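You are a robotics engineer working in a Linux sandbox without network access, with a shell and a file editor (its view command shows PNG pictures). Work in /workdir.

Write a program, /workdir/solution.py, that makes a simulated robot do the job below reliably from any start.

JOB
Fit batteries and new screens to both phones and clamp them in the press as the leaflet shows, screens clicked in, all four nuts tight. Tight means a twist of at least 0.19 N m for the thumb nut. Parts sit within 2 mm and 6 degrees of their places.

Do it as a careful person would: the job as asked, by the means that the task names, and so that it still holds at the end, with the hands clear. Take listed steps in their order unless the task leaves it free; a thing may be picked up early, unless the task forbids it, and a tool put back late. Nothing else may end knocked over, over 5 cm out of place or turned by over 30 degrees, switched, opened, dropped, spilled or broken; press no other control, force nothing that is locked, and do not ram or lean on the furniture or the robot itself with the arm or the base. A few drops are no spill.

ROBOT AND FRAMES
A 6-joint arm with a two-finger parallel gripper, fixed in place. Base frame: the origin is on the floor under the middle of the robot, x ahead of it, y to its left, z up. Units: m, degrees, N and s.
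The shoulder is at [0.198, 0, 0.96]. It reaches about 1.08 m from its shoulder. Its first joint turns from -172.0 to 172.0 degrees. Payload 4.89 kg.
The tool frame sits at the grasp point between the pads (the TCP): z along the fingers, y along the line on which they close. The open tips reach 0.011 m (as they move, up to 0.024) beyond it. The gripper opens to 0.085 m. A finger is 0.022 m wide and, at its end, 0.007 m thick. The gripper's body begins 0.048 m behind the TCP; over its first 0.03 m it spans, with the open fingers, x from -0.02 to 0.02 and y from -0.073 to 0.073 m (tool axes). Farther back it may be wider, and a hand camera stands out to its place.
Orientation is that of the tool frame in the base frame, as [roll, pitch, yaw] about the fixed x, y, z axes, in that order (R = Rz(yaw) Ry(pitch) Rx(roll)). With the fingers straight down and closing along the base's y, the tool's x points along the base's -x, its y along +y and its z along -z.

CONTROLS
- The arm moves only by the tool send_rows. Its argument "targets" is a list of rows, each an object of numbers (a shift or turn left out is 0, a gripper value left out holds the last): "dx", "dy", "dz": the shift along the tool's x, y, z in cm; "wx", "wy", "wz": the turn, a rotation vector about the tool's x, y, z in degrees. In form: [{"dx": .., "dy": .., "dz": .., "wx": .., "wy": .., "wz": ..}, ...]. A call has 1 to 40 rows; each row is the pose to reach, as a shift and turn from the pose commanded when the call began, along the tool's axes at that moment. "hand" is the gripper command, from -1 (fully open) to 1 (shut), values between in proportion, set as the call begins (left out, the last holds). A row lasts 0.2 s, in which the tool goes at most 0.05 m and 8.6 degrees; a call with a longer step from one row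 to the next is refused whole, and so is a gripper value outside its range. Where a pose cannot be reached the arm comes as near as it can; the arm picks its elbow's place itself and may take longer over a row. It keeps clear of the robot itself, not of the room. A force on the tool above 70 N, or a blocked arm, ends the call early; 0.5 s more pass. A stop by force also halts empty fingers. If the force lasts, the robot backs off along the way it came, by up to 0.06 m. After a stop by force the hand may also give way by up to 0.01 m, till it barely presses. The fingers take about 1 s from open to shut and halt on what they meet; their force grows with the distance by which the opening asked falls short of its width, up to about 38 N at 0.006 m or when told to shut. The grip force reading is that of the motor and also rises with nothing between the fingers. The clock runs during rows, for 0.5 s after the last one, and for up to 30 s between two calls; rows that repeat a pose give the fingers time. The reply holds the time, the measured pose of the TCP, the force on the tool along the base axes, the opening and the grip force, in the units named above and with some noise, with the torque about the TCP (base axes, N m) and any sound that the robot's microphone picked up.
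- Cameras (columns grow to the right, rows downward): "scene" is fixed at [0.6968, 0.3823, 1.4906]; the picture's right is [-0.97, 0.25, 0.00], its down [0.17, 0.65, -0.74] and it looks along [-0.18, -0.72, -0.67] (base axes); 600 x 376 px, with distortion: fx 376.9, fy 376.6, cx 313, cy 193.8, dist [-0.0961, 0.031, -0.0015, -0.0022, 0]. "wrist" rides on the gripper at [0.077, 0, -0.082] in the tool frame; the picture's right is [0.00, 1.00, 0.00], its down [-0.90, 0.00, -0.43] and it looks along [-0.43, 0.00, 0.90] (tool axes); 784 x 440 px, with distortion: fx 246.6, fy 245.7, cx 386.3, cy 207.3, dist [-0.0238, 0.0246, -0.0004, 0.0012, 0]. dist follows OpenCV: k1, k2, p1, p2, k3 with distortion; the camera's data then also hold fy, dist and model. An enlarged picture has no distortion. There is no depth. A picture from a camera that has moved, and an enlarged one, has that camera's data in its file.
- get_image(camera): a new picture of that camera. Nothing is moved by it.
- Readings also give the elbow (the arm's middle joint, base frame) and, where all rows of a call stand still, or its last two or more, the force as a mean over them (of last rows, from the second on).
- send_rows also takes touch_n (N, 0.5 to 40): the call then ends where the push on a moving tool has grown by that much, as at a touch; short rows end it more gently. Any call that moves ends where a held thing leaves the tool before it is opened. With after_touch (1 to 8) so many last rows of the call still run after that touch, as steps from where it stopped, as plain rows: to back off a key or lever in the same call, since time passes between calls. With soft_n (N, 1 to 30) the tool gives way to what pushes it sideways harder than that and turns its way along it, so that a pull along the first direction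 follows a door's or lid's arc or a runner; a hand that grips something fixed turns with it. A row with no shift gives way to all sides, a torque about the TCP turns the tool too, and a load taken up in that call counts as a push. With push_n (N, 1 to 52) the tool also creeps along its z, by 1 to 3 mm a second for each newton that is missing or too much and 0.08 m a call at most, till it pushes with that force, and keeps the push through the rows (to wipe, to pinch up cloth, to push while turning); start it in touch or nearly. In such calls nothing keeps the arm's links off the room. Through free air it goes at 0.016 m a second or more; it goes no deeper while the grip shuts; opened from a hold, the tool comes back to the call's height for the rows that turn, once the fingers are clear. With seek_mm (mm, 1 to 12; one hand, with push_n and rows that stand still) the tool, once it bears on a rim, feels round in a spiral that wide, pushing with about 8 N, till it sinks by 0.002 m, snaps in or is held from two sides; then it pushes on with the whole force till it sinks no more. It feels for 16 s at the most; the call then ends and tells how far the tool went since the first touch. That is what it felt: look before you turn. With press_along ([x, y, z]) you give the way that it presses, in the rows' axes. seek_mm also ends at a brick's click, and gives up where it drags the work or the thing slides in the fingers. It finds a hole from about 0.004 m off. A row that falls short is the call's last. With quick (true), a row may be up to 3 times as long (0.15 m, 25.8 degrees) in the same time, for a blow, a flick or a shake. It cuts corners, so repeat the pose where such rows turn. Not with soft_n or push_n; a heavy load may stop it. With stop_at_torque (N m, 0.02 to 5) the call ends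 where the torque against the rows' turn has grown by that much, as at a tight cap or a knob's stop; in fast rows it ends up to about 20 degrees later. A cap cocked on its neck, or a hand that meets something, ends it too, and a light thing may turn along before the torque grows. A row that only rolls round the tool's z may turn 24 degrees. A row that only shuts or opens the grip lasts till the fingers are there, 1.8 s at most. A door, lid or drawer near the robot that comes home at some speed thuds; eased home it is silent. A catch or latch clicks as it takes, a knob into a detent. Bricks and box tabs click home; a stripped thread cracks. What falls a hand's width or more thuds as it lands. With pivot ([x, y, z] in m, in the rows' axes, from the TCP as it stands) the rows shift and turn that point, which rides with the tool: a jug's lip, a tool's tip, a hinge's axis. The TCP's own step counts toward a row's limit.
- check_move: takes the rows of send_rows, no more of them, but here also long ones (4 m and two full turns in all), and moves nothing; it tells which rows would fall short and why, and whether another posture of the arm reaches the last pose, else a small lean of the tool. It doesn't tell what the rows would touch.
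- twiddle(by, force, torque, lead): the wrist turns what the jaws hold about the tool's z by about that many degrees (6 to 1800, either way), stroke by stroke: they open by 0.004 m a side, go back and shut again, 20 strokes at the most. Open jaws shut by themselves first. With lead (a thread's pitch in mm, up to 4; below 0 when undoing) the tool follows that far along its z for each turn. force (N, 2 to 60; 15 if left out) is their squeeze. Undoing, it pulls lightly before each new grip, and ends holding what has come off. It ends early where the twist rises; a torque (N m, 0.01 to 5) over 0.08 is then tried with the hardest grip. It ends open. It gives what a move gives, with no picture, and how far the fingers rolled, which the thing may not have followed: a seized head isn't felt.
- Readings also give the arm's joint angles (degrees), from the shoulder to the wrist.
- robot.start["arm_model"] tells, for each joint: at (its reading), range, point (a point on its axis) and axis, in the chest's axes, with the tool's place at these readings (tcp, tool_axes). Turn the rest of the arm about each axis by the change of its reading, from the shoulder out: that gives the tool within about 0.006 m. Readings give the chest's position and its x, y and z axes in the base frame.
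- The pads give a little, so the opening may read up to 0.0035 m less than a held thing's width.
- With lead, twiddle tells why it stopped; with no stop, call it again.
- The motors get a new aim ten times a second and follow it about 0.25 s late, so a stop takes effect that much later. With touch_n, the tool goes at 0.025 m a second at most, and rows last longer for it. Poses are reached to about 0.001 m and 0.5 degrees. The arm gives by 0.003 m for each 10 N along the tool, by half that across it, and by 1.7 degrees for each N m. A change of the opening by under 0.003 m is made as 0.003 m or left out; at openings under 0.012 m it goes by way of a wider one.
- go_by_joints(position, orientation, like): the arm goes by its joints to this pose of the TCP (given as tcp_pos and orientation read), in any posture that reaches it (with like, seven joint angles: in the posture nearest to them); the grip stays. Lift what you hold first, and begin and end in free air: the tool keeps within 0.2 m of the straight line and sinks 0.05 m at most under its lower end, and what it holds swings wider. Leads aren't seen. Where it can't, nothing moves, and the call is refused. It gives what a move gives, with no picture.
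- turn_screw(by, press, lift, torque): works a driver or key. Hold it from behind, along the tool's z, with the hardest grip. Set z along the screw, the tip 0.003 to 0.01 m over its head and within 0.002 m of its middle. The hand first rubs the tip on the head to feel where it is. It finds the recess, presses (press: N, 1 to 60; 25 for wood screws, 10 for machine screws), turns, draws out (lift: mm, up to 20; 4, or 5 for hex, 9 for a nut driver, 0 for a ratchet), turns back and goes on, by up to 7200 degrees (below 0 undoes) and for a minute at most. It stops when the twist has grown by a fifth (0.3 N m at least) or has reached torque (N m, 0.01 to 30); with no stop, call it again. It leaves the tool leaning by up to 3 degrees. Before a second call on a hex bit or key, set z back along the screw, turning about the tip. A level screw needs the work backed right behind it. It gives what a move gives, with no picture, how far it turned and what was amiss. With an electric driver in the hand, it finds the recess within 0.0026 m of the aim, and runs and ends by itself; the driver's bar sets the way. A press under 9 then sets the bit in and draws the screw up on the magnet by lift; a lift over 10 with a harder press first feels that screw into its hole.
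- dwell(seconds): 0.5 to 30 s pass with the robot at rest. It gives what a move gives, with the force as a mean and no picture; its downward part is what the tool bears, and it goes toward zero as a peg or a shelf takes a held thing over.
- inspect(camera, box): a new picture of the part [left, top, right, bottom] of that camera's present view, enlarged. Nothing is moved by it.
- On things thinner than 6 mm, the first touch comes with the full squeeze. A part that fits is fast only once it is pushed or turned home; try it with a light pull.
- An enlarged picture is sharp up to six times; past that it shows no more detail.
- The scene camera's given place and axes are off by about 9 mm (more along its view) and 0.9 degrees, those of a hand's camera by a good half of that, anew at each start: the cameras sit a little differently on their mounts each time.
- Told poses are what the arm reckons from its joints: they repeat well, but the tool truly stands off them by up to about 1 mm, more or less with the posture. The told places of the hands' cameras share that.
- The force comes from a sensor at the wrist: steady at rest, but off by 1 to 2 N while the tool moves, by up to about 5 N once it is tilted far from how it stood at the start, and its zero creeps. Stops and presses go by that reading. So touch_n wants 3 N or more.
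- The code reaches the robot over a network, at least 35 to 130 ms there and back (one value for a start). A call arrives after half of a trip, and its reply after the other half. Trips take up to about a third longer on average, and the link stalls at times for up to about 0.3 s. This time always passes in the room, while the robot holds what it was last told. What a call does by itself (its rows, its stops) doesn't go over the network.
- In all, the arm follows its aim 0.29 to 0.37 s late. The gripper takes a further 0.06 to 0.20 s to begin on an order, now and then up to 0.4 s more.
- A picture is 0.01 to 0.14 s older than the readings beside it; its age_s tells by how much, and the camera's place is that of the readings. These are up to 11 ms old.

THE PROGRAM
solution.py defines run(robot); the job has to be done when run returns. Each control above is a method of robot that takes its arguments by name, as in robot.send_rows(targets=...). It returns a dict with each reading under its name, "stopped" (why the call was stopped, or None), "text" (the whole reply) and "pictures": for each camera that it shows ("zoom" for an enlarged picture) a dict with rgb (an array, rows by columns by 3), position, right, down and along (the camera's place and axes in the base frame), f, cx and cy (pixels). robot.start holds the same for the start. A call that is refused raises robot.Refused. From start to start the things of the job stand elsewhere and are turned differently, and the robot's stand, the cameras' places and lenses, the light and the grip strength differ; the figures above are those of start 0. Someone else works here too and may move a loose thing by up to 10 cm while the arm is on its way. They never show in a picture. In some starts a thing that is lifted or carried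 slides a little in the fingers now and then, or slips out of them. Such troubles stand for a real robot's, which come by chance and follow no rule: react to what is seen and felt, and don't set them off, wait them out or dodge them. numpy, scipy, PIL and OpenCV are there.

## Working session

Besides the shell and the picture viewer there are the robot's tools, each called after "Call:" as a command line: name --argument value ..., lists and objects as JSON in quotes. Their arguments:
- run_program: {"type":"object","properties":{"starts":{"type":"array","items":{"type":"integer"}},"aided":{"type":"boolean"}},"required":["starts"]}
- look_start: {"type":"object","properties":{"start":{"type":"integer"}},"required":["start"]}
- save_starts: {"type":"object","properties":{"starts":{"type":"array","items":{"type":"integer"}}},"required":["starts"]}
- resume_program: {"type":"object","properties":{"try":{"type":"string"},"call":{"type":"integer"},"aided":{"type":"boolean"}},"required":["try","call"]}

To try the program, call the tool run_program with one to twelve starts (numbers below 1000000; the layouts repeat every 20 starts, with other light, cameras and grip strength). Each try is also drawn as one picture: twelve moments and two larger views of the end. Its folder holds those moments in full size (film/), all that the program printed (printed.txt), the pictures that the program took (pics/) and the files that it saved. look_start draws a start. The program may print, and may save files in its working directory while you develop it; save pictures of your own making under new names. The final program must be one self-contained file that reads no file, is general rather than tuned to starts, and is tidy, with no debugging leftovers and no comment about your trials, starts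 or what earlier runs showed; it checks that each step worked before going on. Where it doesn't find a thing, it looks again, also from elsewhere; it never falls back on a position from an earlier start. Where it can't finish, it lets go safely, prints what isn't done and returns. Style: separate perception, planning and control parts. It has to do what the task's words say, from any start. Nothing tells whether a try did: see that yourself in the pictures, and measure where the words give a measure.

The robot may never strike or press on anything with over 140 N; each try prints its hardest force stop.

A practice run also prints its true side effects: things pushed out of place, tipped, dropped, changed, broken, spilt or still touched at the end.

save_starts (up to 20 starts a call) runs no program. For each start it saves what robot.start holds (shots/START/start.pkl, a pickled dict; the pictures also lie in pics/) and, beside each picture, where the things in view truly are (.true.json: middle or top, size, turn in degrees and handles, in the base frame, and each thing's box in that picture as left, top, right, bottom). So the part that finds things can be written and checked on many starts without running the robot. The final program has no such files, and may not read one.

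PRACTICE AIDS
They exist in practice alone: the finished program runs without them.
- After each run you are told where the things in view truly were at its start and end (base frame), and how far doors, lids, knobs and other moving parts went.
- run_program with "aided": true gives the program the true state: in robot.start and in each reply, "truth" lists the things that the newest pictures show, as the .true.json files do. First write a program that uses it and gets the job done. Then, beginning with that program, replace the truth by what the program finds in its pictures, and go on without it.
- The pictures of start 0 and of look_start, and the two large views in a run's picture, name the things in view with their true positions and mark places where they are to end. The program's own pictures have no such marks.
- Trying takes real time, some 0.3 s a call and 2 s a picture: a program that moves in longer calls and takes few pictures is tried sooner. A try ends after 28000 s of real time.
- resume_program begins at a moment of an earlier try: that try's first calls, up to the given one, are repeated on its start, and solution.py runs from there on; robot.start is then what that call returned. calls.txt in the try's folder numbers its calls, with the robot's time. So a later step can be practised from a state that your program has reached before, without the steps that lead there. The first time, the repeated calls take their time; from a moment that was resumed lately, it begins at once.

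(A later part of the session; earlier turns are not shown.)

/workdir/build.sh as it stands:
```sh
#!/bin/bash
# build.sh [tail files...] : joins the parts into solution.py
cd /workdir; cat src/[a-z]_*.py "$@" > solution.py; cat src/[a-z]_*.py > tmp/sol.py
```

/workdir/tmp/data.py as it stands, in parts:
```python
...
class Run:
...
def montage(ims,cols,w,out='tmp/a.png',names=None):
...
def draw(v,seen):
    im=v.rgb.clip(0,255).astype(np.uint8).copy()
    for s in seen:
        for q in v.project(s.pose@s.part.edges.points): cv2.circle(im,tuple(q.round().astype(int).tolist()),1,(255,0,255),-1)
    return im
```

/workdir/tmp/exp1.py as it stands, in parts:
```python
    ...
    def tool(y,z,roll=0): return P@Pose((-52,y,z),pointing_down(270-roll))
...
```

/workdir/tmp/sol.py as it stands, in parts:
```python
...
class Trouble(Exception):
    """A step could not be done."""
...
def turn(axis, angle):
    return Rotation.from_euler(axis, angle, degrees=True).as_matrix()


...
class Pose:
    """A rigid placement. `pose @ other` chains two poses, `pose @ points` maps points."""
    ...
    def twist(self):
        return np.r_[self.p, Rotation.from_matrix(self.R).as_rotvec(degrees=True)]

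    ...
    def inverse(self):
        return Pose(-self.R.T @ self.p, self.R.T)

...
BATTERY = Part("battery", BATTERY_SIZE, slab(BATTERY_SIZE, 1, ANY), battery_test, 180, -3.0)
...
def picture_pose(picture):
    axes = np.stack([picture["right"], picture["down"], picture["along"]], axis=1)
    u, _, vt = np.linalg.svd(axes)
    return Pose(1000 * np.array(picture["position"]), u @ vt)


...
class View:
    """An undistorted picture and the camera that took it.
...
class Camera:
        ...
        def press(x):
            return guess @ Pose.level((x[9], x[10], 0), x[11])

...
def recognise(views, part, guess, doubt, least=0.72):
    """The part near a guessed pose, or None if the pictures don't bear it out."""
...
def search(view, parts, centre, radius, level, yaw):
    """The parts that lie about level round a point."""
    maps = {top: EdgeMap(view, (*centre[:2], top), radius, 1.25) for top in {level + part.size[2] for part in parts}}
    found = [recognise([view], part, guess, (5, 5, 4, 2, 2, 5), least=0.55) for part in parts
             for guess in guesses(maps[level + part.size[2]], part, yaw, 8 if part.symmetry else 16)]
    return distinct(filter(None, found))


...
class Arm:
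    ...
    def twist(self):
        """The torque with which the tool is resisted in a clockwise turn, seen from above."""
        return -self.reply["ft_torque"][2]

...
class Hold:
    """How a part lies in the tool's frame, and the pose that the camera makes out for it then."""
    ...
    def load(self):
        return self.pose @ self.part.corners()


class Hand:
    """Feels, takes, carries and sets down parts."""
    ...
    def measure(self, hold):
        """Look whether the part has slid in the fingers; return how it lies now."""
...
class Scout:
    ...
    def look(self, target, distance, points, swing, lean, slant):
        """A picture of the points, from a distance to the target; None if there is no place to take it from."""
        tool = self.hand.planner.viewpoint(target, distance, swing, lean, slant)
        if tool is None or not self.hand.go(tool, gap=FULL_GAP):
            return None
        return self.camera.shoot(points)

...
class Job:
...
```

```bash
cd /workdir && ls runs | tail -6 && python3 tmp/ano.py 027 40
```

```text
026_start20
026_start24
027_start21
027_start22
027_start25
027_start27
== 027_start21 d bay; tighten the nut at the front in the blue bay; tighten the nut at the back in the blue bay. | 6 left; wall 1537 latched True
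   #149 INJECT battery [ 52.8 -9.4 38.7 124.8 -129.5 -0. ]
   #158 again: <battery [141.94 -5.63 6.46 0. 0. -2.43] 1.00> (4s)
   #235 INJECT black screen [ 160.5 -81.6 71. -125.6 128.8 -0.1]
   #243 again: <black screen [ 236.34 -136.67 -1.36 0. 0. -1.93] 0.97> (5s)
   #409 INJECT washer [ -52.2 -77.8 71.2 127.3 -127.2 -0.1]
   #418 again: <washer [-98.06 -70.96 0.23 0. 0. -0. ] 1.00> (4s)
   #428 take washer: -102.4 -68.5 26.6 stopped in row 3: the held thing left the tool; t
   #468 INJECT washer [-323.7 6.4 40.4 -127.2 127.3 0.3]
   #480 again: <washer [-361.95 -3. -9.76 0. 0. 0. ] 0.95> (6s)
   #490 take washer: -362.3 2.6 19.2 stopped in row 3: the held thing left the tool; t
   #492 take washer None
   #504 again: <washer [-361.99 -3.63 -9.15 0. 0. 0. ] 0.96> (5s)
   #554 INJECT washer [ 142.5 -56.6 40.5 -127.3 126.9 -0.1]
   #559 examine washer None
   #566 again: <washer [342.73 -25.12 -1.67 0. 0. -0. ] 0.96> (4s)
   #601 examine washer None
   #609 examine washer None
   #615 examine washer None
   #630 take washer None
   #640 again: <washer [239.24 -28.57 -3.49 44.43 -0.75 -1.84] 0.92> (7s)
   #697 INJECT nut [-142.2 -7.1 41.2 127.2 -127.3 0.1]
   #708 again: <nut [-224.61 58.28 -8.07 9.54 -9.04 -86.56] 0.99> (11s)
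   #761 INJECT nut [-109.3 81.2 84.7 -162.5 66.9 13.9]
   #774 again: <upturned nut [-134.87 50.09 -14.35 0. 0. 0. ] 0.97> (7s)
   set_down upturned nut #782 55
   #796 examine nut None
   #803 examine nut None
   #809 examine nut None
   #817 again: <nut [443.65 -88.47 -13.73 0. 0. 0. ] 0.99> (10s)
   #866 INJECT nut [ 337.8 -17.3 40.3 127.5 -127.1 -0.2]
   #871 examine nut None
   #880 again: <upturned nut [439.52 40.77 -14.48 0. 0. -0. ] 0.96> (6s)
   set_down upturned nut #888 55
   #902 examine nut None
   #909 examine nut None
   #915 examine nut None
   #922 examine nut None
   #929 examine nut None
   #965 examine nut None
   #971 examine nut None
   ... 46
== 027_start22  bay; tighten the nut at the front in the blue bay; tighten the nut at the back in the blue bay. | 11 left; wall 1494 latched True
   #178 INJECT white screen [-120.3 -40.2 70.6 -127.2 127.3 -0.1]
   #182 examine white screen None
   #188 again: <white screen [-211.13 -86.57 1.32 2.73 -21.9 14.21] 0.99> (5s)
   #195 take white screen None
   #204 again: <white screen [-211.28 -86.56 0.95 2.83 -21.82 14.26] 1.00> (5s)
   #210 take white screen None
   #219 again: <white screen [-211.8 -86.17 0.91 2.58 -21.85 14.39] 0.99> (5s)
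   drag white screen #221 [ -7.2 -12. -0. ]
   #236 again: <white screen [-201.88 -83.54 0.69 1.45 -21.26 6.82] 0.97> (5s)
   #243 take white screen None
   #252 again: <white screen [-201.71 -83. 0.78 1.04 -21.51 6.65] 0.99> (5s)
   #258 take white screen None
   #267 again: <white screen [-199.94 -82.92 1.45 0.91 -21.46 8.28] 1.00> (5s)
   drag white screen #269 [ -8.7 -11. -0. ]
   #283 again: <white screen [-194.82 -81.32 -0.01 -0.43 -19.71 -1.52] 0.99> (6s)
   #290 take white screen None
   #299 again: <white screen [-192.47 -81.43 1.11 -0.42 -18.34 -3.02] 0.96> (5s)
   #305 take white screen None
   #314 again: <white screen [-195.09 -82.34 -0.38 0.53 -16.43 -5.13] 0.99> (5s)
   drag white screen #316 [-10. -9.8 -0. ]
   #330 again: <white screen [-183.27 -82.39 3.04 0.13 -15.14 -5.06] 0.99> (5s)
   #377 INJECT black screen [ 255.4 -138.1 71.4 -131.9 122.2 0.1]
   #385 again: <black screen [ 258.66 -138.95 -1.46 0. 0. 5.03] 0.99> (4s)
   #434 INJECT pad [ -52.7 0.1 71. -127.2 127.3 0.3]
   #442 again: <pad [-131.4 -32.94 5.47 5.51 2.72 -0.47] 0.98> (4s)
   #583 INJECT washer [-105.9 -65.7 71. 127.2 -127.3 -0.1]
   #592 again: <washer [-104.09 -65.34 0.43 0. 0. -0. ] 1.00> (4s)
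   #597 take washer: -105.4 -70.7 35.4 heard: pop
   #604 take washer None
   #614 again: <washer [-104.13 -65.3 0.33 0. 0. -0. ] 1.00> (4s)
   #625 take washer None
   #635 again: <washer [-101.91 -64.23 0.47 0. 0. -0. ] 1.00> (4s)
   #655 PECK measure washer
   #668 settle washer at the front in the gold b False
   #676 examine washer None
   #683 again: <washer [-360.91 -15.84 -1.01 0. 0. 0. ] 0.98> (4s)
   #730 INJECT washer [ -41.1 74.9 71.3 -127.2 127.1 0.2]
   #738 again: <washer [48.16 51.1 21.21 0. 0. -0. ] 0.91> (5s)
   #749 take washer None
   #754 examine washer None
   ... 71
== 027_start25 d bay; tighten the nut at the front in the blue bay; tighten the nut at the back in the blue bay. | 9 left; wall 1132 latched True
   #120 INJECT battery [-101.6 -5. 39.1 -125.4 129.1 -0.1]
   #129 again: <battery [-196.05 2.45 6.45 0. 0. -1.74] 1.00> (6s)
   drag pad #301 [-1.2 0.9 0. ]
   #332 INJECT plate [ -93.8 13.3 70.9 125.8 -128.6 -0. ]
   #340 again: <plate [-165.85 38.82 -1.48 0. 0. -2.61] 0.96> (7s)
   #381 INJECT plate [ 100.2 16.7 71.5 125.3 -129. -0.2]
   #389 again: <plate [137.09 38.39 -4.04 -0.98 -17.98 0.16] 1.00> (4s)
   #396 take plate None
   #405 again: <plate [137.22 38.51 -4.46 -0.8 -17.76 0.12] 0.98> (4s)
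   #411 take plate None
   #420 again: <plate [137.07 38.43 -4.26 -1.03 -17.84 0.12] 1.00> (4s)
   drag plate #422 [-10.4 -9.3 -0. ]
   #437 again: <plate [147.55 38.3 -1.39 0. 0. -0.24] 0.89> (4s)
   #482 INJECT washer [-159.9 -50.2 40.8 -127.3 127.2 0.1]
   #488 examine washer None
   #498 again: <washer [-361.2 -9.68 -1.31 0. 0. -0. ] 0.99> (5s)
   #607 take washer None
   #621 again: <washer [-252.29 -24.43 -4.09 23.05 1.53 7.47] 0.95> (8s)
   #632 take washer None
   #646 again: <washer [-253.31 -21.41 -4.13 37.86 -0.34 -1. ] 0.99> (9s)
   #666 INJECT washer [ 49.2 78.1 73.6 112. -112.2 27.1]
   #671 examine washer None
   #683 again: <washer [-18.42 68.75 0.02 0. 0. 0. ] 0.92> (7s)
   #689 examine washer None
   #701 again: <washer [-18.41 68.27 -0.03 0. 0. 0. ] 0.68> (9s)
   #715 again: <washer [-18.33 68.89 -0.55 0. 0. 0. ] 0.67> (9s)
   #731 again: <washer [-18.32 68.74 -0.69 0. 0. 0. ] 0.67> (10s)
   #747 again: <washer [-18.39 68.58 -0.38 0. 0. 0. ] 0.68> (10s)
   #753 examine washer None
   #765 again: <washer [-18.31 68.73 0.46 0. 0. -0. ] 0.92> (6s)
   #771 examine washer None
   #782 again: <washer [-18.44 68.41 0.08 0. 0. -0. ] 0.68> (9s)
   #796 again: <washer [-18.21 68.75 -0.87 0. 0. 0. ] 0.67> (10s)
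   #812 again: <washer [-18.3 68.5 -0.01 0. 0. -0. ] 0.67> (12s)
== 027_start27  bay; tighten the nut at the front in the blue bay; tighten the nut at the back in the blue bay. | 18 left; wall 389 latched False
   #190 INJECT white screen [ -51.6 0.5 70.8 126.9 -127.2 0.1]
   #194 examine white screen None
```

```bash
cd /workdir && ./build.sh && tail -12 solution.py && cp -r src tmp/src_028
```

```text
            self.hand.go(self.bench.fingertips_at((0, -40, 170)), gap=FULL_GAP)


def run(robot):
    job = Job(robot)
    try:
        job.set_up()
        job.assemble()
        job.clamp()
    except (Trouble, robot.Refused) as trouble:
        print(f"Stopped: {trouble}. Still to do: {'; '.join(job.to_do)}.")
    job.withdraw()
```

Call:
run_program --starts '[100,101,102,103]'

```text
start 100: the program ran to its end; ended at 2085 s after 1235 calls; force stops 0; side effects: none; picture: runs/028_start100/film.png
truly, at the start (base frame, m): gold phone body middle [0.619, -0.244, 0.756], turned -133.0 degrees; slim battery middle [0.774, -0.284, 0.755], turned -133.0 degrees; silicone pad middle [0.74, -0.116, 0.755], turned -133.0 degrees; press plate middle [0.746, -0.365, 0.757], turned -133.0 degrees; washer middle [0.801, -0.226, 0.754], turned -133.0 degrees; washer middle [0.835, -0.19, 0.754], turned -133.0 degrees; blue phone body middle [0.32, -0.531, 0.756], turned -131.0 degrees; slim battery middle [0.375, -0.681, 0.755], turned -131.0 degrees; silicone pad middle [0.205, -0.664, 0.755], turned -131.0 degrees; press plate middle [0.453, -0.645, 0.757], turned -131.0 degrees; washer middle [0.321, -0.714, 0.754], turned -131.0 degrees; washer middle [0.288, -0.752, 0.754], turned -131.0 degrees; white screen middle [0.679, -0.18,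 0.754], turned -133.0 degrees; thumb nut middle [0.912, -0.31, 0.752], turned 81.0 degrees; thumb nut middle [0.84, -0.059, 0.747], turned -150.0 degrees; black screen middle [0.263, -0.598, 0.754], turned -131.0 degrees
truly, at the end (base frame, m): gold phone body middle [0.625, -0.425, 0.757], turned -135.0 degrees; silicone pad middle [0.625, -0.424, 0.765], turned -135.0 degrees; press plate middle [0.626, -0.425, 0.771], turned -135.0 degrees; blue phone body middle [0.552, -0.498, 0.757], turned -135.0 degrees; silicone pad middle [0.551, -0.498, 0.765], turned -135.0 degrees; press plate middle [0.552, -0.499, 0.771], turned -135.0 degrees; washer middle [0.607, -0.553, 0.776], turned -128.0 degrees; white screen middle [0.625, -0.425, 0.761], turned -135.0 degrees; thumb nut middle [0.496, -0.443, 0.785], turned 77.0 degrees; thumb nut middle [0.607, -0.553, 0.785], turned -160.0 degrees; black screen middle [0.552, -0.498, 0.761], turned -135.0 degrees; thumb nut middle [0.68, -0.479, 0.785], turned -134.0 degrees; thumb nut middle [0.57, -0.369, 0.785], turned -158.0 degrees; parts board middle [0.748, -0.246, 0.746], turned -133.0 degrees; leaflet middle [0.769, -0.707, 0.873], turned -133.0 degrees; parts board middle [0.335, -0.66, 0.746], turned -131.0 degrees

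start 101: the program ran to its end; ended at 2135 s after 1268 calls; force stops 0; side effects: none; picture: runs/028_start101/film.png
truly, at the start (base frame, m): gold phone body middle [0.568, -0.23, 0.756], turned -135.0 degrees; slim battery middle [0.722, -0.273, 0.755], turned -135.0 degrees; silicone pad middle [0.691, -0.105, 0.755], turned -135.0 degrees; press plate middle [0.692, -0.353, 0.757], turned -135.0 degrees; washer middle [0.75, -0.216, 0.754], turned -135.0 degrees; washer middle [0.785, -0.18, 0.754], turned -135.0 degrees; blue phone body middle [0.312, -0.469, 0.756], turned -137.0 degrees; slim battery middle [0.351, -0.625, 0.755], turned -137.0 degrees; silicone pad middle [0.184, -0.589, 0.755], turned -137.0 degrees; press plate middle [0.432, -0.597, 0.757], turned -137.0 degrees; washer middle [0.293, -0.651, 0.754], turned -137.0 degrees; washer middle [0.257, -0.685, 0.754], turned -137.0 degrees; white screen middle [0.629, -0.167, 0.754], turned -135.0 degrees; thumb nut middle [0.942, -0.314, 0.747], turned 87.0 degrees; thumb nut middle [0.837, -0.35, 0.747], turned -81.0 degrees; black screen middle [0.248, -0.529, 0.754], turned -137.0 degrees
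truly, at the end (base frame, m): gold phone body middle [0.555, -0.425, 0.757], turned -135.0 degrees; silicone pad middle [0.554, -0.425, 0.765], turned -135.0 degrees; press plate middle [0.555, -0.425, 0.771], turned -135.0 degrees; blue phone body middle [0.481, -0.498, 0.757], turned -135.0 degrees; silicone pad middle [0.481, -0.498, 0.765], turned -135.0 degrees; press plate middle [0.481, -0.498, 0.771], turned -135.0 degrees; washer middle [0.536, -0.554, 0.776], turned -158.0 degrees; white screen middle [0.555, -0.425, 0.761], turned -135.0 degrees; thumb nut middle [0.609, -0.48, 0.784], turned -17.0 degrees; thumb nut middle [0.499, -0.369, 0.784], turned -151.0 degrees; black screen middle [0.481, -0.498, 0.761], turned -135.0 degrees; thumb nut middle [0.426, -0.443, 0.785], turned -171.0 degrees; thumb nut middle [0.536, -0.553, 0.785], turned -156.0 degrees; parts board middle [0.313, -0.599, 0.746], turned -137.0 degrees; parts board middle [0.697, -0.234, 0.746], turned -135.0 degrees; leaflet middle [0.692, -0.713, 0.873], turned -133.0 degrees

start 102: the program ran to its end; ended at 443 s after 291 calls; force stops 0; side effects: none; picture: runs/028_start102/film.png
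truly, at the start (base frame, m): gold phone body middle [0.48, -0.17, 0.756], turned -137.0 degrees; slim battery middle [0.633, -0.218, 0.755], turned -137.0 degrees; silicone pad middle [0.608, -0.049, 0.755], turned -137.0 degrees; press plate middle [0.6, -0.297, 0.757], turned -137.0 degrees; washer middle [0.663, -0.162, 0.754], turned -137.0 degrees; washer middle [0.699, -0.127, 0.754], turned -137.0 degrees; blue phone body middle [0.226, -0.407, 0.756], turned -131.0 degrees; slim battery middle [0.281, -0.557, 0.755], turned -131.0 degrees; silicone pad middle [0.111, -0.54, 0.755], turned -131.0 degrees; press plate middle [0.359, -0.521, 0.757], turned -131.0 degrees; washer middle [0.227, -0.589, 0.754], turned -131.0 degrees; washer middle [0.194, -0.627, 0.754], turned -131.0 degrees; white screen middle [0.544, -0.109, 0.754], turned -137.0 degrees; thumb nut middle [0.538, -0.474, 0.747], turned 62.0 degrees; thumb nut middle [0.85, -0.231, 0.747], turned 4.0 degrees; black screen middle [0.169, -0.473, 0.754], turned -131.0 degrees
truly, at the end (base frame, m): gold phone body middle [0.484, -0.354, 0.757], turned -135.0 degrees; slim battery middle [0.484, -0.354, 0.759], turned -135.0 degrees; silicone pad middle [0.608, -0.049, 0.755], turned -137.0 degrees; press plate middle [0.6, -0.297, 0.757], turned -137.0 degrees; washer middle [0.663, -0.162, 0.754], turned -137.0 degrees; washer middle [0.699, -0.127, 0.754], turned -137.0 degrees; blue phone body middle [0.41, -0.427, 0.757], turned -135.0 degrees; slim battery middle [0.281, -0.557, 0.755], turned -131.0 degrees; silicone pad middle [0.111, -0.54, 0.755], turned -131.0 degrees; press plate middle [0.359, -0.521, 0.757], turned -131.0 degrees; washer middle [0.227, -0.589, 0.754],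 turned -131.0 degrees; washer middle [0.194, -0.627, 0.754], turned -131.0 degrees; white screen middle [0.544, -0.109, 0.754], turned -137.0 degrees; thumb nut middle [0.538, -0.474, 0.747], turned 62.0 degrees; thumb nut middle [0.85, -0.231, 0.747], turned 4.0 degrees; black screen middle [0.169, -0.473, 0.754], turned -131.0 degrees
Stopped: the battery in the gold bay could not be fitted. Still to do: fit the battery in the gold bay; fit the battery in the blue bay; fit the white screen in the gold bay; fit the black screen in the blue bay; fit the pad in the gold bay; fit the pad in the blue bay; fit the plate in the gold bay; fit the plate in the blue bay; fit the washer at the front in the gold bay; fit the washer at the back in the gold bay; fit the washer at the front in the blue bay; fit the washer at the back in the blue bay; fit the nut at the front in the gold bay; fit the nut at the back in the gold bay; fit the nut at the front in the blue bay; fit the nut at the back in the blue bay; tighten the nut at the front in the gold bay; tighten the nut at the back in the gold bay; tighten the nut at the front in the blue bay; tighten the nut at the back in the blue bay.

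start 103: the program ran to its end; ended at 1998 s after 1234 calls; force stops 0; side effects: none; picture: runs/028_start103/film.png
truly, at the start (base frame, m): gold phone body middle [0.563, -0.031, 0.756], turned -139.0 degrees; slim battery middle [0.713, -0.086, 0.755], turned -139.0 degrees; silicone pad middle [0.696, 0.084, 0.755], turned -139.0 degrees; press plate middle [0.677, -0.163, 0.757], turned -139.0 degrees; washer middle [0.746, -0.032, 0.754], turned -139.0 degrees; washer middle [0.784, 0.001, 0.754], turned -139.0 degrees; blue phone body middle [0.291, -0.292, 0.756], turned -134.0 degrees; slim battery middle [0.338, -0.446, 0.755], turned -134.0 degrees; silicone pad middle [0.169, -0.42, 0.755], turned -134.0 degrees; press plate middle [0.417, -0.413, 0.757], turned -134.0 degrees; washer middle [0.282, -0.475, 0.754], turned -134.0 degrees; white screen middle [0.63, 0.027, 0.754], turned -139.0 degrees; thumb nut middle [0.798, 0.157, 0.747], turned 108.0 degrees; thumb nut middle [0.752, -0.139, 0.752], turned -140.0 degrees; black screen middle [0.23, -0.356, 0.754], turned -134.0 degrees; thumb nut middle [0.177, -0.544, 0.747], turned -167.0 degrees
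truly, at the end (base frame, m): gold phone body middle [0.554, -0.212, 0.757], turned -135.0 degrees; silicone pad middle [0.555, -0.213, 0.765], turned -135.0 degrees; press plate middle [0.554, -0.213, 0.771], turned -135.0 degrees; blue phone body middle [0.481, -0.286, 0.757], turned -135.0 degrees; silicone pad middle [0.48, -0.285, 0.764], turned -135.0 degrees; press plate middle [0.48, -0.286, 0.771], turned -135.0 degrees; washer middle [0.536, -0.342, 0.776], turned -133.0 degrees; white screen middle [0.554, -0.212, 0.761], turned -135.0 degrees; thumb nut middle [0.536, -0.341, 0.784], turned 19.0 degrees; thumb nut middle [0.609, -0.267, 0.784], turned 150.0 degrees; black screen middle [0.481, -0.286, 0.761], turned -135.0 degrees; thumb nut middle [0.426, -0.231, 0.784], turned 119.0 degrees; thumb nut middle [0.499, -0.157, 0.784], turned -97.0 degrees; parts board middle [0.691, -0.045, 0.746], turned -139.0 degrees; parts board middle [0.298, -0.422, 0.746], turned -134.0 degrees; leaflet middle [0.727, -0.482, 0.873], turned -142.0 degrees
```

```bash
cd /workdir && ls runs/028_start102 runs/028_start102/pics | head -20; ls runs/028_start102/pics | wc -l; python3 - <<'EOF'
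import glob,cv2,numpy as np,sys,os
sys.path.insert(0,'tmp')
from data import montage
fs=sorted(glob.glob('runs/028_start102/pics/*_zoom.png'),key=lambda f:int(os.path.basename(f).split('_')[0]))
print(len(fs)); fs=fs[30:66]
montage([cv2.imread(f)[...,::-1] for f in fs],6,300,names=[os.path.basename(f)[:4] for f in fs])
EOF
```

```text
runs/028_start102:
calls.txt
film
film.png
pics
printed.txt
solution.py

runs/028_start102/pics:
000_scene.json
000_scene.png
000_wrist.json
000_wrist.png
001_zoom.json
001_zoom.png
004_zoom.json
004_zoom.png
007_zoom.json
007_zoom.png
009_zoom.json
182
89
```

View /workdir/tmp/a.png

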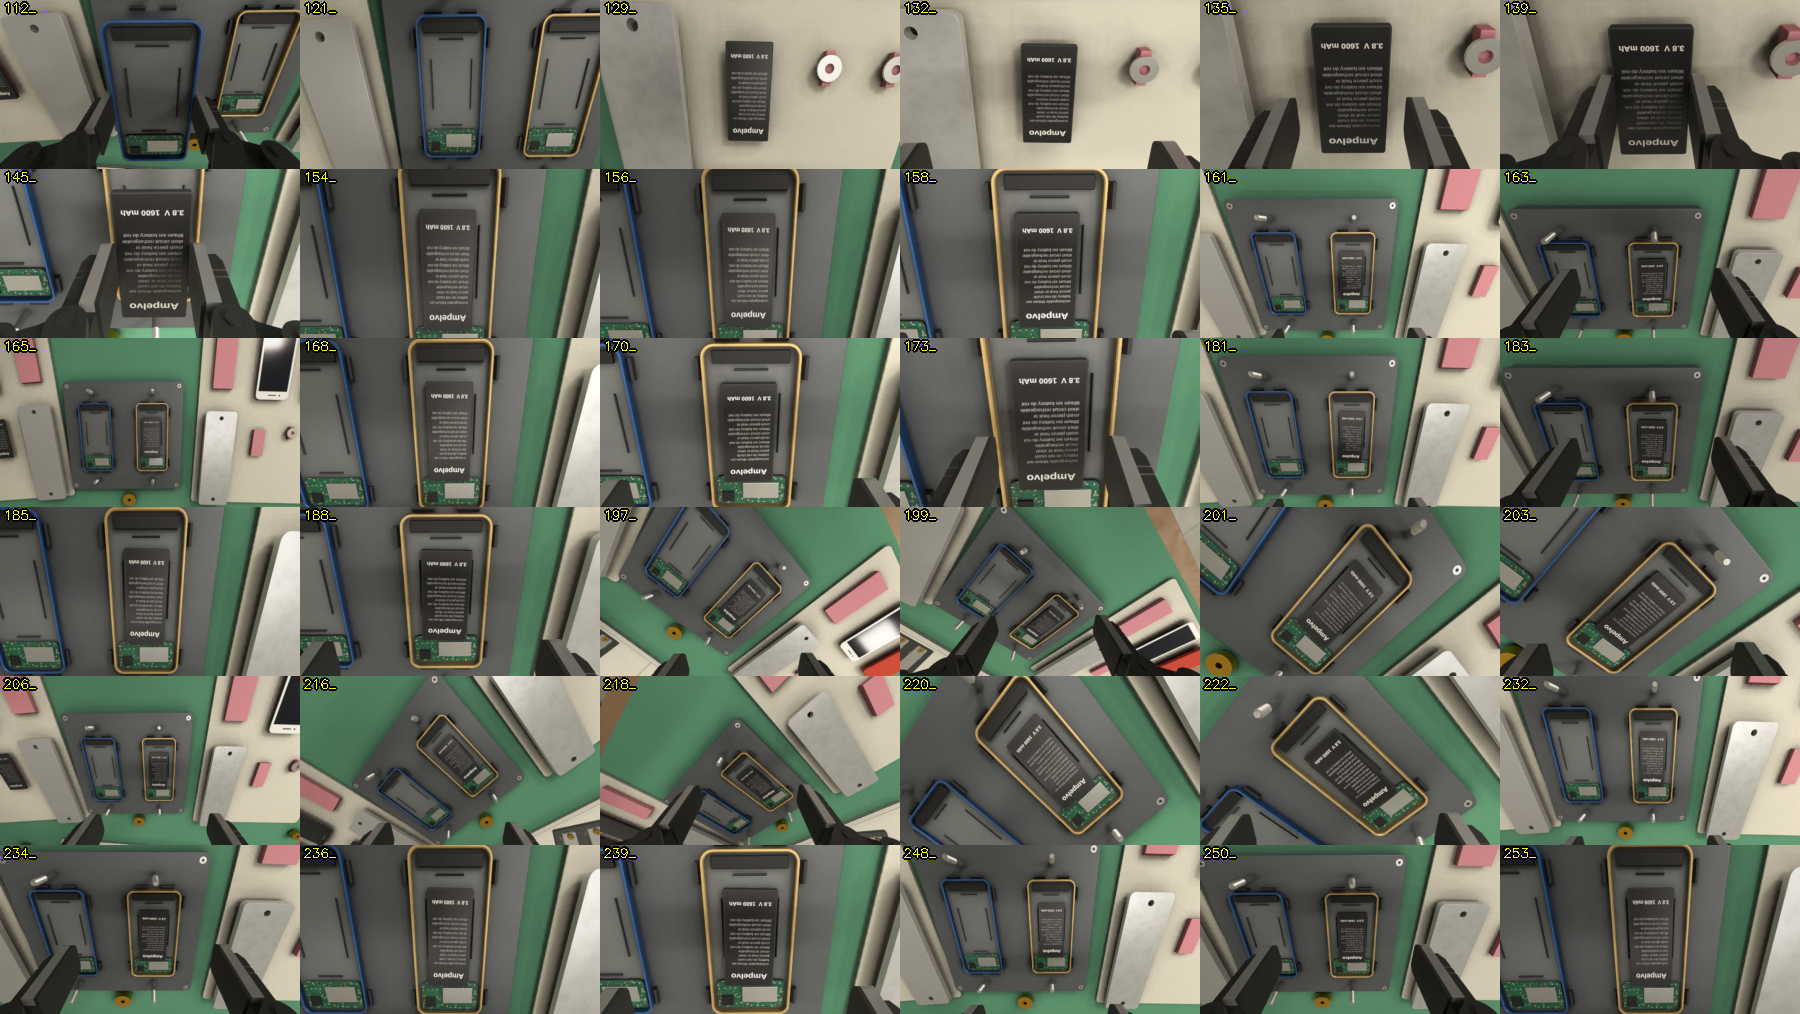

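```bash
cd /workdir && python3 - <<'EOF'
import glob,cv2,numpy as np,sys,os
sys.path.insert(0,'tmp')
from data import montage
fs=[f'runs/028_start102/pics/{n}_zoom.png' for n in (139,145,154,173)]
montage([cv2.imread(f)[...,::-1] for f in fs],2,784,names=[os.path.basename(f)[:4] for f in fs])
EOF
cat > tmp/stop.py <<'EOF'
_fit=Job.fit_part
def _fit2(self,step):
    if len(self.bench.done)>=_STOP: raise Trouble('enough')
    _fit(self,step)
Job.fit_part=_fit2
Job.ATTEMPTS=3
_STOP=3
EOF
./build.sh tmp/hooks.py tmp/stop.py
```

```text
(no output)
```

View /workdir/tmp/a.png

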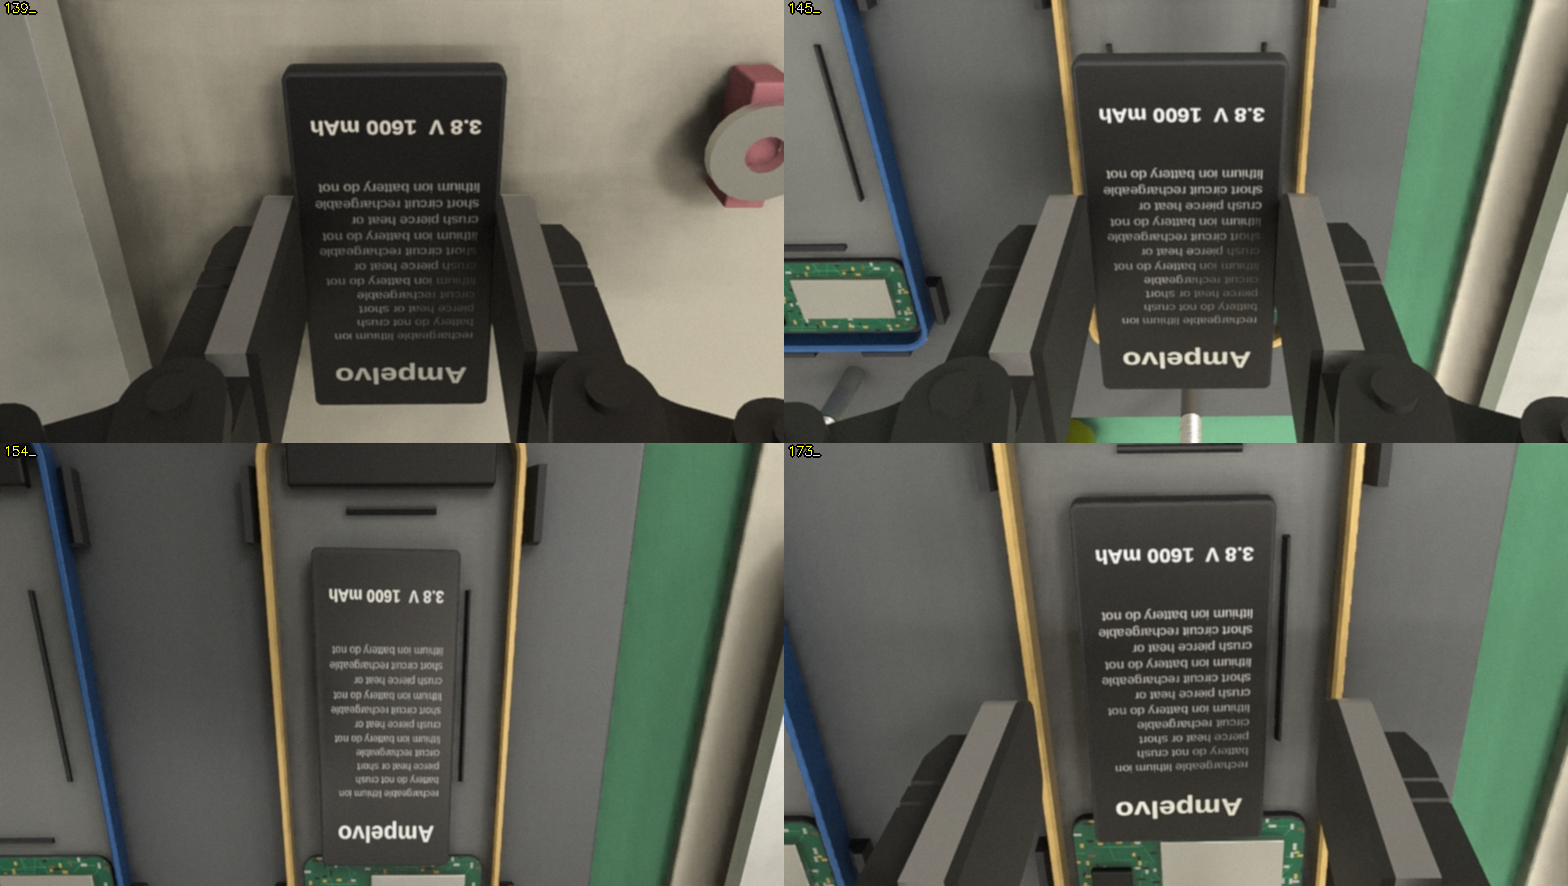

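Call:
run_program --starts '[102]' --aided true

```text
start 102: the program ran to its end; ended at 228 s after 145 calls; force stops 0; side effects: none; picture: runs/029_start102/film.png
truly, at the start (base frame, m): gold phone body middle [0.48, -0.17, 0.756], turned -137.0 degrees; slim battery middle [0.633, -0.218, 0.755], turned -137.0 degrees; silicone pad middle [0.608, -0.049, 0.755], turned -137.0 degrees; press plate middle [0.6, -0.297, 0.757], turned -137.0 degrees; washer middle [0.663, -0.162, 0.754], turned -137.0 degrees; washer middle [0.699, -0.127, 0.754], turned -137.0 degrees; blue phone body middle [0.226, -0.407, 0.756], turned -131.0 degrees; slim battery middle [0.281, -0.557, 0.755], turned -131.0 degrees; silicone pad middle [0.111, -0.54, 0.755], turned -131.0 degrees; press plate middle [0.359, -0.521, 0.757], turned -131.0 degrees; washer middle [0.227, -0.589, 0.754], turned -131.0 degrees; washer middle [0.194, -0.627, 0.754], turned -131.0 degrees; white screen middle [0.544, -0.109, 0.754], turned -137.0 degrees; thumb nut middle [0.538, -0.474, 0.747], turned 62.0 degrees; thumb nut middle [0.85, -0.231, 0.747], turned 4.0 degrees; black screen middle [0.169, -0.473, 0.754], turned -131.0 degrees
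truly, at the end (base frame, m): gold phone body middle [0.484, -0.354, 0.757], turned -135.0 degrees; slim battery middle [0.478, -0.348, 0.757], turned -135.0 degrees; silicone pad middle [0.608, -0.049, 0.755], turned -137.0 degrees; press plate middle [0.6, -0.297, 0.757], turned -137.0 degrees; washer middle [0.663, -0.162, 0.754], turned -137.0 degrees; washer middle [0.699, -0.127, 0.754], turned -137.0 degrees; blue phone body middle [0.41, -0.428, 0.757], turned -135.0 degrees; slim battery middle [0.281, -0.557, 0.755], turned -131.0 degrees; silicone pad middle [0.111, -0.54, 0.755], turned -131.0 degrees; press plate middle [0.359, -0.521, 0.757], turned -131.0 degrees; washer middle [0.227, -0.589, 0.754], turned -131.0 degrees; washer middle [0.194, -0.627, 0.754], turned -131.0 degrees; white screen middle [0.544, -0.109, 0.754], turned -137.0 degrees; thumb nut middle [0.538, -0.474, 0.747], turned 62.0 degrees; thumb nut middle [0.85, -0.231, 0.747], turned 4.0 degrees; black screen middle [0.169, -0.473, 0.754], turned -131.0 degrees
Stopped: enough. Still to do: fit the battery in the blue bay; fit the white screen in the gold bay; fit the black screen in the blue bay; fit the pad in the gold bay; fit the pad in the blue bay; fit the plate in the gold bay; fit the plate in the blue bay; fit the washer at the front in the gold bay; fit the washer at the back in the gold bay; fit the washer at the front in the blue bay; fit the washer at the back in the blue bay; fit the nut at the front in the gold bay; fit the nut at the back in the gold bay; fit the nut at the front in the blue bay; fit the nut at the back in the blue bay; tighten the nut at the front in the gold bay; tighten the nut at the back in the gold bay; tighten the nut at the front in the blue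 bay; tighten the nut at the back in the blue bay.
19 left; wall 180 latched False
```

```bash
cd /workdir && cat runs/028_start102/pics/145_zoom.json | head -c 900; echo; grep -A32 '^> take battery' runs/029_start102/trace.txt | cut -c1-190; sed -n 139,156p runs/028_start102/calls.txt
```

```text
{"position": [0.4223, -0.293, 0.9025], "right": [0.7065, 0.7077, 0.0027], "down": [0.6369, -0.6375, 0.4337], "along": [0.3086, -0.3047, -0.9011], "f": 620.8, "cx": 417.3, "cy": 94.3, "age_s": 0.118}
> take battery #107 lean 0 swing -1 tips [ 0.  0. -3.] open 46
    #108 169.6 send {'hand': -0.08} p[-253.5   10.3   67.9] F[ 0.   0.7 -0.4] T-0.02 gap 45.9/0.2
    #109 170.7 send {'hand': -0.08} p[-253.2    9.5   37.4] F[ 0.1 -0.2  0.4] T0.01 gap 45.9/0.2
    #110 picture 34
      fit (array([-0.32,  0.11,  0.01, -0.21,  0.01, -0.03]), 1.0)
    #111 172.0 send {} p[-253.6   10.3   29.8] F[ 0.3  0.7 -0.4] T0.0 gap 45.9/0.0
    #112 174.0 send {'touch_n': 5.0} p[-253.5   10.    18.3] F[-0.2  0.2  0. ] T0.0 gap 45.9/0.1
    #113 175.7 send {'hand': 0.3} p[-253.5   10.    18.4] F[-0.2  0.  -0. ] T-0.01 gap 33.9/18.0 | slim b [ 0.  0. 17.] t0
    #114 picture 35
      fit (array([ 0.39,  0.06,  0.11, -0.14,  0.28, -0.03]), 1.0)
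    #115 177.2 send {} p[-253.4    9.9   30.3] F[ 0.4  0.4 -1.3] T-0.02 gap 33.9/18.7 | slim b [ 1. -0. 17.] t0
< take battery: [ 0.02 -0.39 20.06] look [-0.01 -0.07  0.11 -0.14  0.28  0.03] (7s)
> place battery in the gold bay #115
    #116 178.4 send {} p[-253.4    9.7   35.9] F[-0.1  0.5 -1.2] T-0.02 gap 33.9/18.2 | slim b [ 1. -1. 18.] t0
    #117 181.1 send {} p[-52.7  -9.1  36.1] F[ 0.1  0.6 -0.7] T-0.02 gap 33.9/18.7 | slim b [ 1. -1. 17.] t0
    #118 182.5 send {} p[-52.2  -9.   68. ] F[-0.1  0.7 -1.4] T-0.02 gap 33.9/18.3 | slim b [ 1. -0. 17.] t0
> measure battery #118
    #119 picture 36
      fit (array([-0.2 , -0.61, -0.13,  0.02,  0.  , -0.06]), 0.98)
< measure battery: [ 0.02 -0.39 20.06] look [-0.01 -0.07  0.11 -0.14  0.28  0.03] (1s)
    #120 183.8 send {} p[-52.3  -9.1  67.9] F[-0.1  0.4 -1.2] T-0.02 gap 33.9/18.2 | slim b [ 1. -0. 17.] t0
    #121 186.3 send {'touch_n': 6.0} p[-52.4  -9.1  33.2] F[ 0.3  0.3 -0.1] T-0.01 gap 33.9/18.7 | slim b [ 1. -0. 17.] t0
    #122 189.0 send {'touch_n': 6.0} p[-52.7  -9.5  26.7] F[0.1 0.4 0.7] T0.0 gap 33.9/18.2 !! stopped in row 11: touch | slim b [ 1.  0. 17.] t0
    #123 190.7 send {'hand': 0.07} p[-51.6  -9.5  26.7] F[0.1 0.3 0.3] T-0.01 gap 39.9/0.2
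    #124 191.9 send {} p[-51.7  -9.3  51.5] F[-0.1  0.2 -0.7] T-0.03 gap 39.9/0.1
< place battery in the gold bay: True (14s)
< bring battery in the gold bay: True (21s)
> settle battery in the gold bay #124
> inspect battery in the gold bay #124
    #125 193.7 send {'hand': -1.0} p[-51.8  -9.3  67.8] F[ 0.2 -0.6 -0.8] T-0.02 gap 84.9/0.1
    #126 195.2 send {'hand': -1.0} p[-48.8  63.1 111.4] F[-0.2  0.5 -1.1] T-0.02 gap 84.9/0.1
    #127 picture 37
      fit (array([ 0.34, -0.  ,  0.84, -0.03,  0.35, -0.41]), 0.9)
139 212.7 s inspect
140 214.1 s send_rows
141 214.2 s inspect
142 217.3 s send_rows
143 218.5 s send_rows
144 218.6 s inspect
145 219.8 s send_rows
146 221.3 s send_rows
147 223.3 s send_rows
148 225.2 s send_rows
149 226.4 s send_rows
150 227.7 s send_rows
151 227.8 s inspect
152 229.4 s send_rows
153 229.5 s inspect
154 236.0 s send_rows
155 236.1 s inspect
156 237.5 s send_rows
```

```bash
cd /workdir && cat > tmp/t7.py <<'EOF'
from data import *
import json,sol
R=Run('runs/029_start102')
start=R.x['start']
tool0=Pose(1000*np.array(start['tcp_pos']),turn('xyz',start['orientation']))
mount=tool0.inverse()@picture_pose(start['pictures']['wrist'])
def V(n,gap):
    f=f'runs/028_start102/pics/{n}_zoom'; pic=json.load(open(f+'.json')); pic['rgb']=cv2.imread(f+'.png')[...,::-1]
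    return View(pic,R.error,picture_pose(pic)@mount.inverse(),gap)
a,b=V(139,33.9),V(145,33.9)
l=R.log[35]; g=Pose(*l['tool']).inverse()@Pose(*l['fits'][0][2])
s=recognise([a],BATTERY,a.tool@g,(3,3,1,.3,.3,3),least=.55); look=a.tool.inverse()@s.pose; print(look.twist(),s.agreement)
_r=sol.recognise; ims=[]
def rec(v,p,g,d,least):
    o=_r(v,p,g,d,least); print(((v[0].tool@look).inverse()@g).twist(),'->',o and (((v[0].tool@look).inverse()@o.pose).twist(),round(o.agreement,2)))
    if o: ims.append(draw(v[0],[o]))
    return o
sol.recognise=rec
class A: pose=b.tool
class C:
    def shoot(s,p): return b
h=Hand.__new__(Hand); h.arm=A; h.camera=C()
o=h.measure(Hold(BATTERY,look,look)); print((look.inverse()@o.look).twist())
montage(ims[:4],2,784)
EOF
python3 tmp/t7.py
```

```text
[   0.3    -0.22   20.47  127.13 -127.21   -0.18] 1.0
[0. 0. 0. 0. 0. 0.] -> (array([ 0.21, -1.2 , -1.58, -1.3 ,  0.04,  0.17]), 0.85)
[ 0.21 -1.2  -1.58 -1.3   0.04  0.17]
```

View /workdir/tmp/a.png

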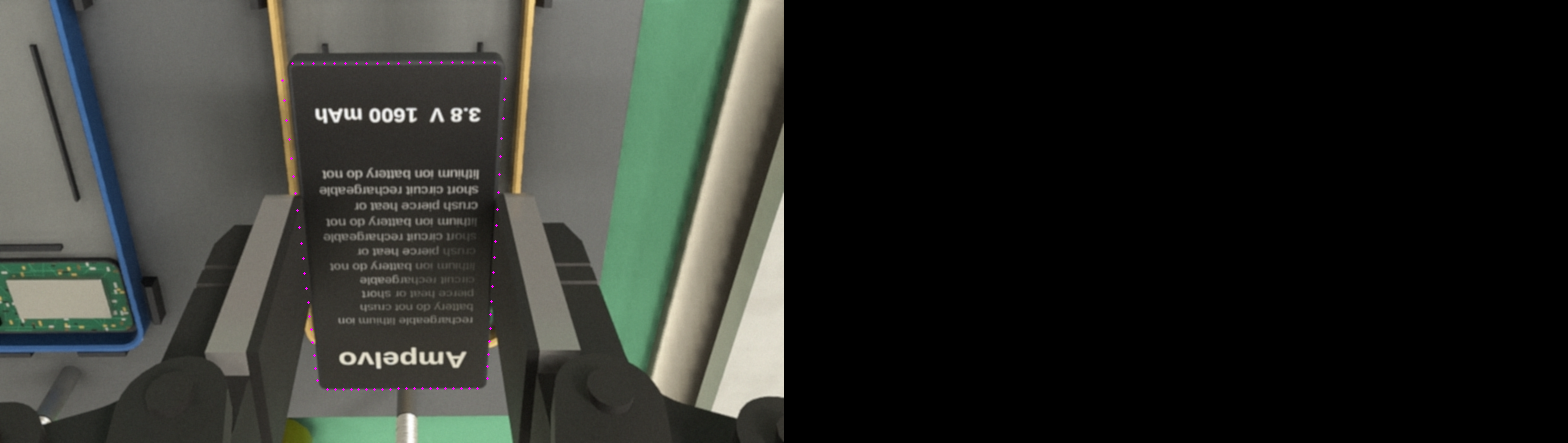

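```bash
cd /workdir && ls runs/028_start102/pics | grep png | sed -n 28,44p | tr '\n' ' '; echo; sed -n 100,140p runs/028_start102/calls.txt | awk '{printf "%s:%s:%s ", $1,$2,substr($4,1,4)}'; echo; python3 - <<'EOF'
import sys; sys.path.insert(0,'tmp')
from data import *
import json
R=Run('runs/029_start102'); start=R.x['start']
tool0=Pose(1000*np.array(start['tcp_pos']),turn('xyz',start['orientation']))
mount=tool0.inverse()@picture_pose(start['pictures']['wrist'])
def V(n,gap):
    f=f'runs/028_start102/pics/{n}_zoom'; pic=json.load(open(f+'.json')); pic['rgb']=cv2.imread(f+'.png')[...,::-1]
    return View(pic,R.error,picture_pose(pic)@mount.inverse(),gap)
a,b=V(139,33.9),V(145,33.9)
l=R.log[35]; g=Pose(*l['tool']).inverse()@Pose(*l['fits'][0][2])
look=a.tool.inverse()@recognise([a],BATTERY,a.tool@g,(3,3,1,.3,.3,3),least=.55).pose
print((R.press.inverse()@b.tool).twist())
for d in ((1,5,2,4,0.1,0.5),(1,5,5,4,0.1,0.5),(3,9,9,9,1,2)):
  for z in (0,-3,-6):
    o=recognise([b],BATTERY,b.tool@look@Pose((0,0,z)),d,least=.3); print(d,z,((b.tool@look).inverse()@o.pose).twist(),round(o.agreement,2))
for n in (154,156,158):
    v=V(n,85); o=recognise([v],BATTERY,R.press@Pose((-52,0,3.5)),(3,3,1,3,3,3),least=.3); print(n,(R.press.inverse()@o.pose).twist(),o.agreement)
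EOF
```

```text
088_zoom.png 097_zoom.png 099_zoom.png 102_zoom.png 107_zoom.png 112_zoom.png 121_zoom.png 129_zoom.png 132_zoom.png 135_zoom.png 139_zoom.png 145_zoom.png 154_zoom.png 156_zoom.png 158_zoom.png 161_zoom.png 163_zoom.png 
100:160.1:send 101:162.4:send 102:163.9:send 103:165.3:send 104:167.8:send 105:167.9:insp 106:169.3:send 107:169.4:insp 108:171.1:send 109:172.2:send 110:172.3:insp 111:173.5:send 112:175.4:send 113:177.2:send 114:177.3:insp 115:178.7:send 116:179.9:send 117:182.7:send 118:184.0:send 119:184.1:insp 120:185.4:send 121:187.9:send 122:189.7:send 123:191.3:send 124:192.4:send 125:194.2:send 126:195.6:send 127:195.7:insp 128:196.8:send 129:196.9:insp 130:198.3:send 131:198.4:insp 132:201.8:send 133:201.9:insp 134:203.5:send 135:203.6:insp 136:209.9:send 137:210.0:insp 138:212.6:send 139:212.7:insp 140:214.1:send 
[ -52.33   -8.89   68.4  -127.3   127.22    0.29]
(1, 5, 2, 4, 0.1, 0.5) 0 [-0.8  -4.47  3.61 -5.54  0.04  0.23] 0.91
(1, 5, 2, 4, 0.1, 0.5) -3 [-0.79 -4.44  3.58 -5.52  0.04  0.22] 0.9
(1, 5, 2, 4, 0.1, 0.5) -6 [ 0.28 -0.74 -4.07  2.37  0.06  0.38] 0.94
(1, 5, 5, 4, 0.1, 0.5) 0 [-0.8  -4.49  3.65 -5.56  0.04  0.24] 0.91
(1, 5, 5, 4, 0.1, 0.5) -3 [-0.8  -4.49  3.66 -5.57  0.04  0.24] 0.91
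(1, 5, 5, 4, 0.1, 0.5) -6 [ 0.28 -0.77 -4.04  2.34  0.06  0.37] 0.94
(3, 9, 9, 9, 1, 2) 0 [-0.83 -4.52  3.7  -5.6   0.34  0.32] 0.91
(3, 9, 9, 9, 1, 2) -3 [-0.83 -4.52  3.7  -5.6   0.34  0.32] 0.91
(3, 9, 9, 9, 1, 2) -6 [ 0.26 -0.76 -4.04  2.34  0.52  0.46] 0.95
154 [-50.82  -1.32   8.49  -0.01  -1.36  -0.71] 0.775
156 [-50.67  -1.47   8.19   2.09  -2.13  -0.52] 0.825
158 [-51.06  -2.27   4.7   -0.25  -1.32  -0.6 ] 0.8375
```

```bash
cd /workdir && cat > tmp/slips.py <<'EOF'
import sys,re,glob,collections
carries=collections.Counter(); ev=[]
for d in sorted(glob.glob('runs/*/trace.txt')):
    L=open(d).read().split('\n'); cur=''; last=None; held=None
    if any(l.startswith('PINCH') for l in L): continue
    stack=''
    for k,l in enumerate(L):
        if l.startswith('> '): stack=l[2:].split(' #')[0]
        if l.startswith('< take') and 'None' not in l: carries[l[7:].split(':')[0][:12]]+=1; held=l[7:].split(':')[0][:12]
        if l.startswith('> take'): held=l[7:].split(' #')[0][:12]
        if 'held thing left' in l:
            prev=[x for x in L[k-4:k] if ' p[' in x]
            ev.append(f"{d[5:17]} OUT {held:12} in {stack[:14]:14} {re.search(r'row [0-9]+',l)[0]} from {prev[-1].split(' p[')[1].split(']')[0] if prev else ''} to {l.split(' p[')[1].split(']')[0]} | {prev[-1].split('|')[-1] if prev and '|' in prev[-1] else ''}")
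print(dict(carries))
for e in ev: print(re.sub(' +',' ',e))
EOF
python3 tmp/slips.py
```

```text
Traceback (most recent call last):
  File "/workdir/tmp/slips.py", line 13, in <module>
    ev.append(f"{d[5:17]} OUT {held:12} in {stack[:14]:14} {re.search(r'row [0-9]+',l)[0]} from {prev[-1].split(' p[')[1].split(']')[0] if prev else ''} to {l.split(' p[')[1].split(']')[0]} | {prev[-1].split('|')[-1] if prev and '|' in prev[-1] else ''}")
                              ^^^^^^^^^
TypeError: unsupported format string passed to NoneType.__format__
```

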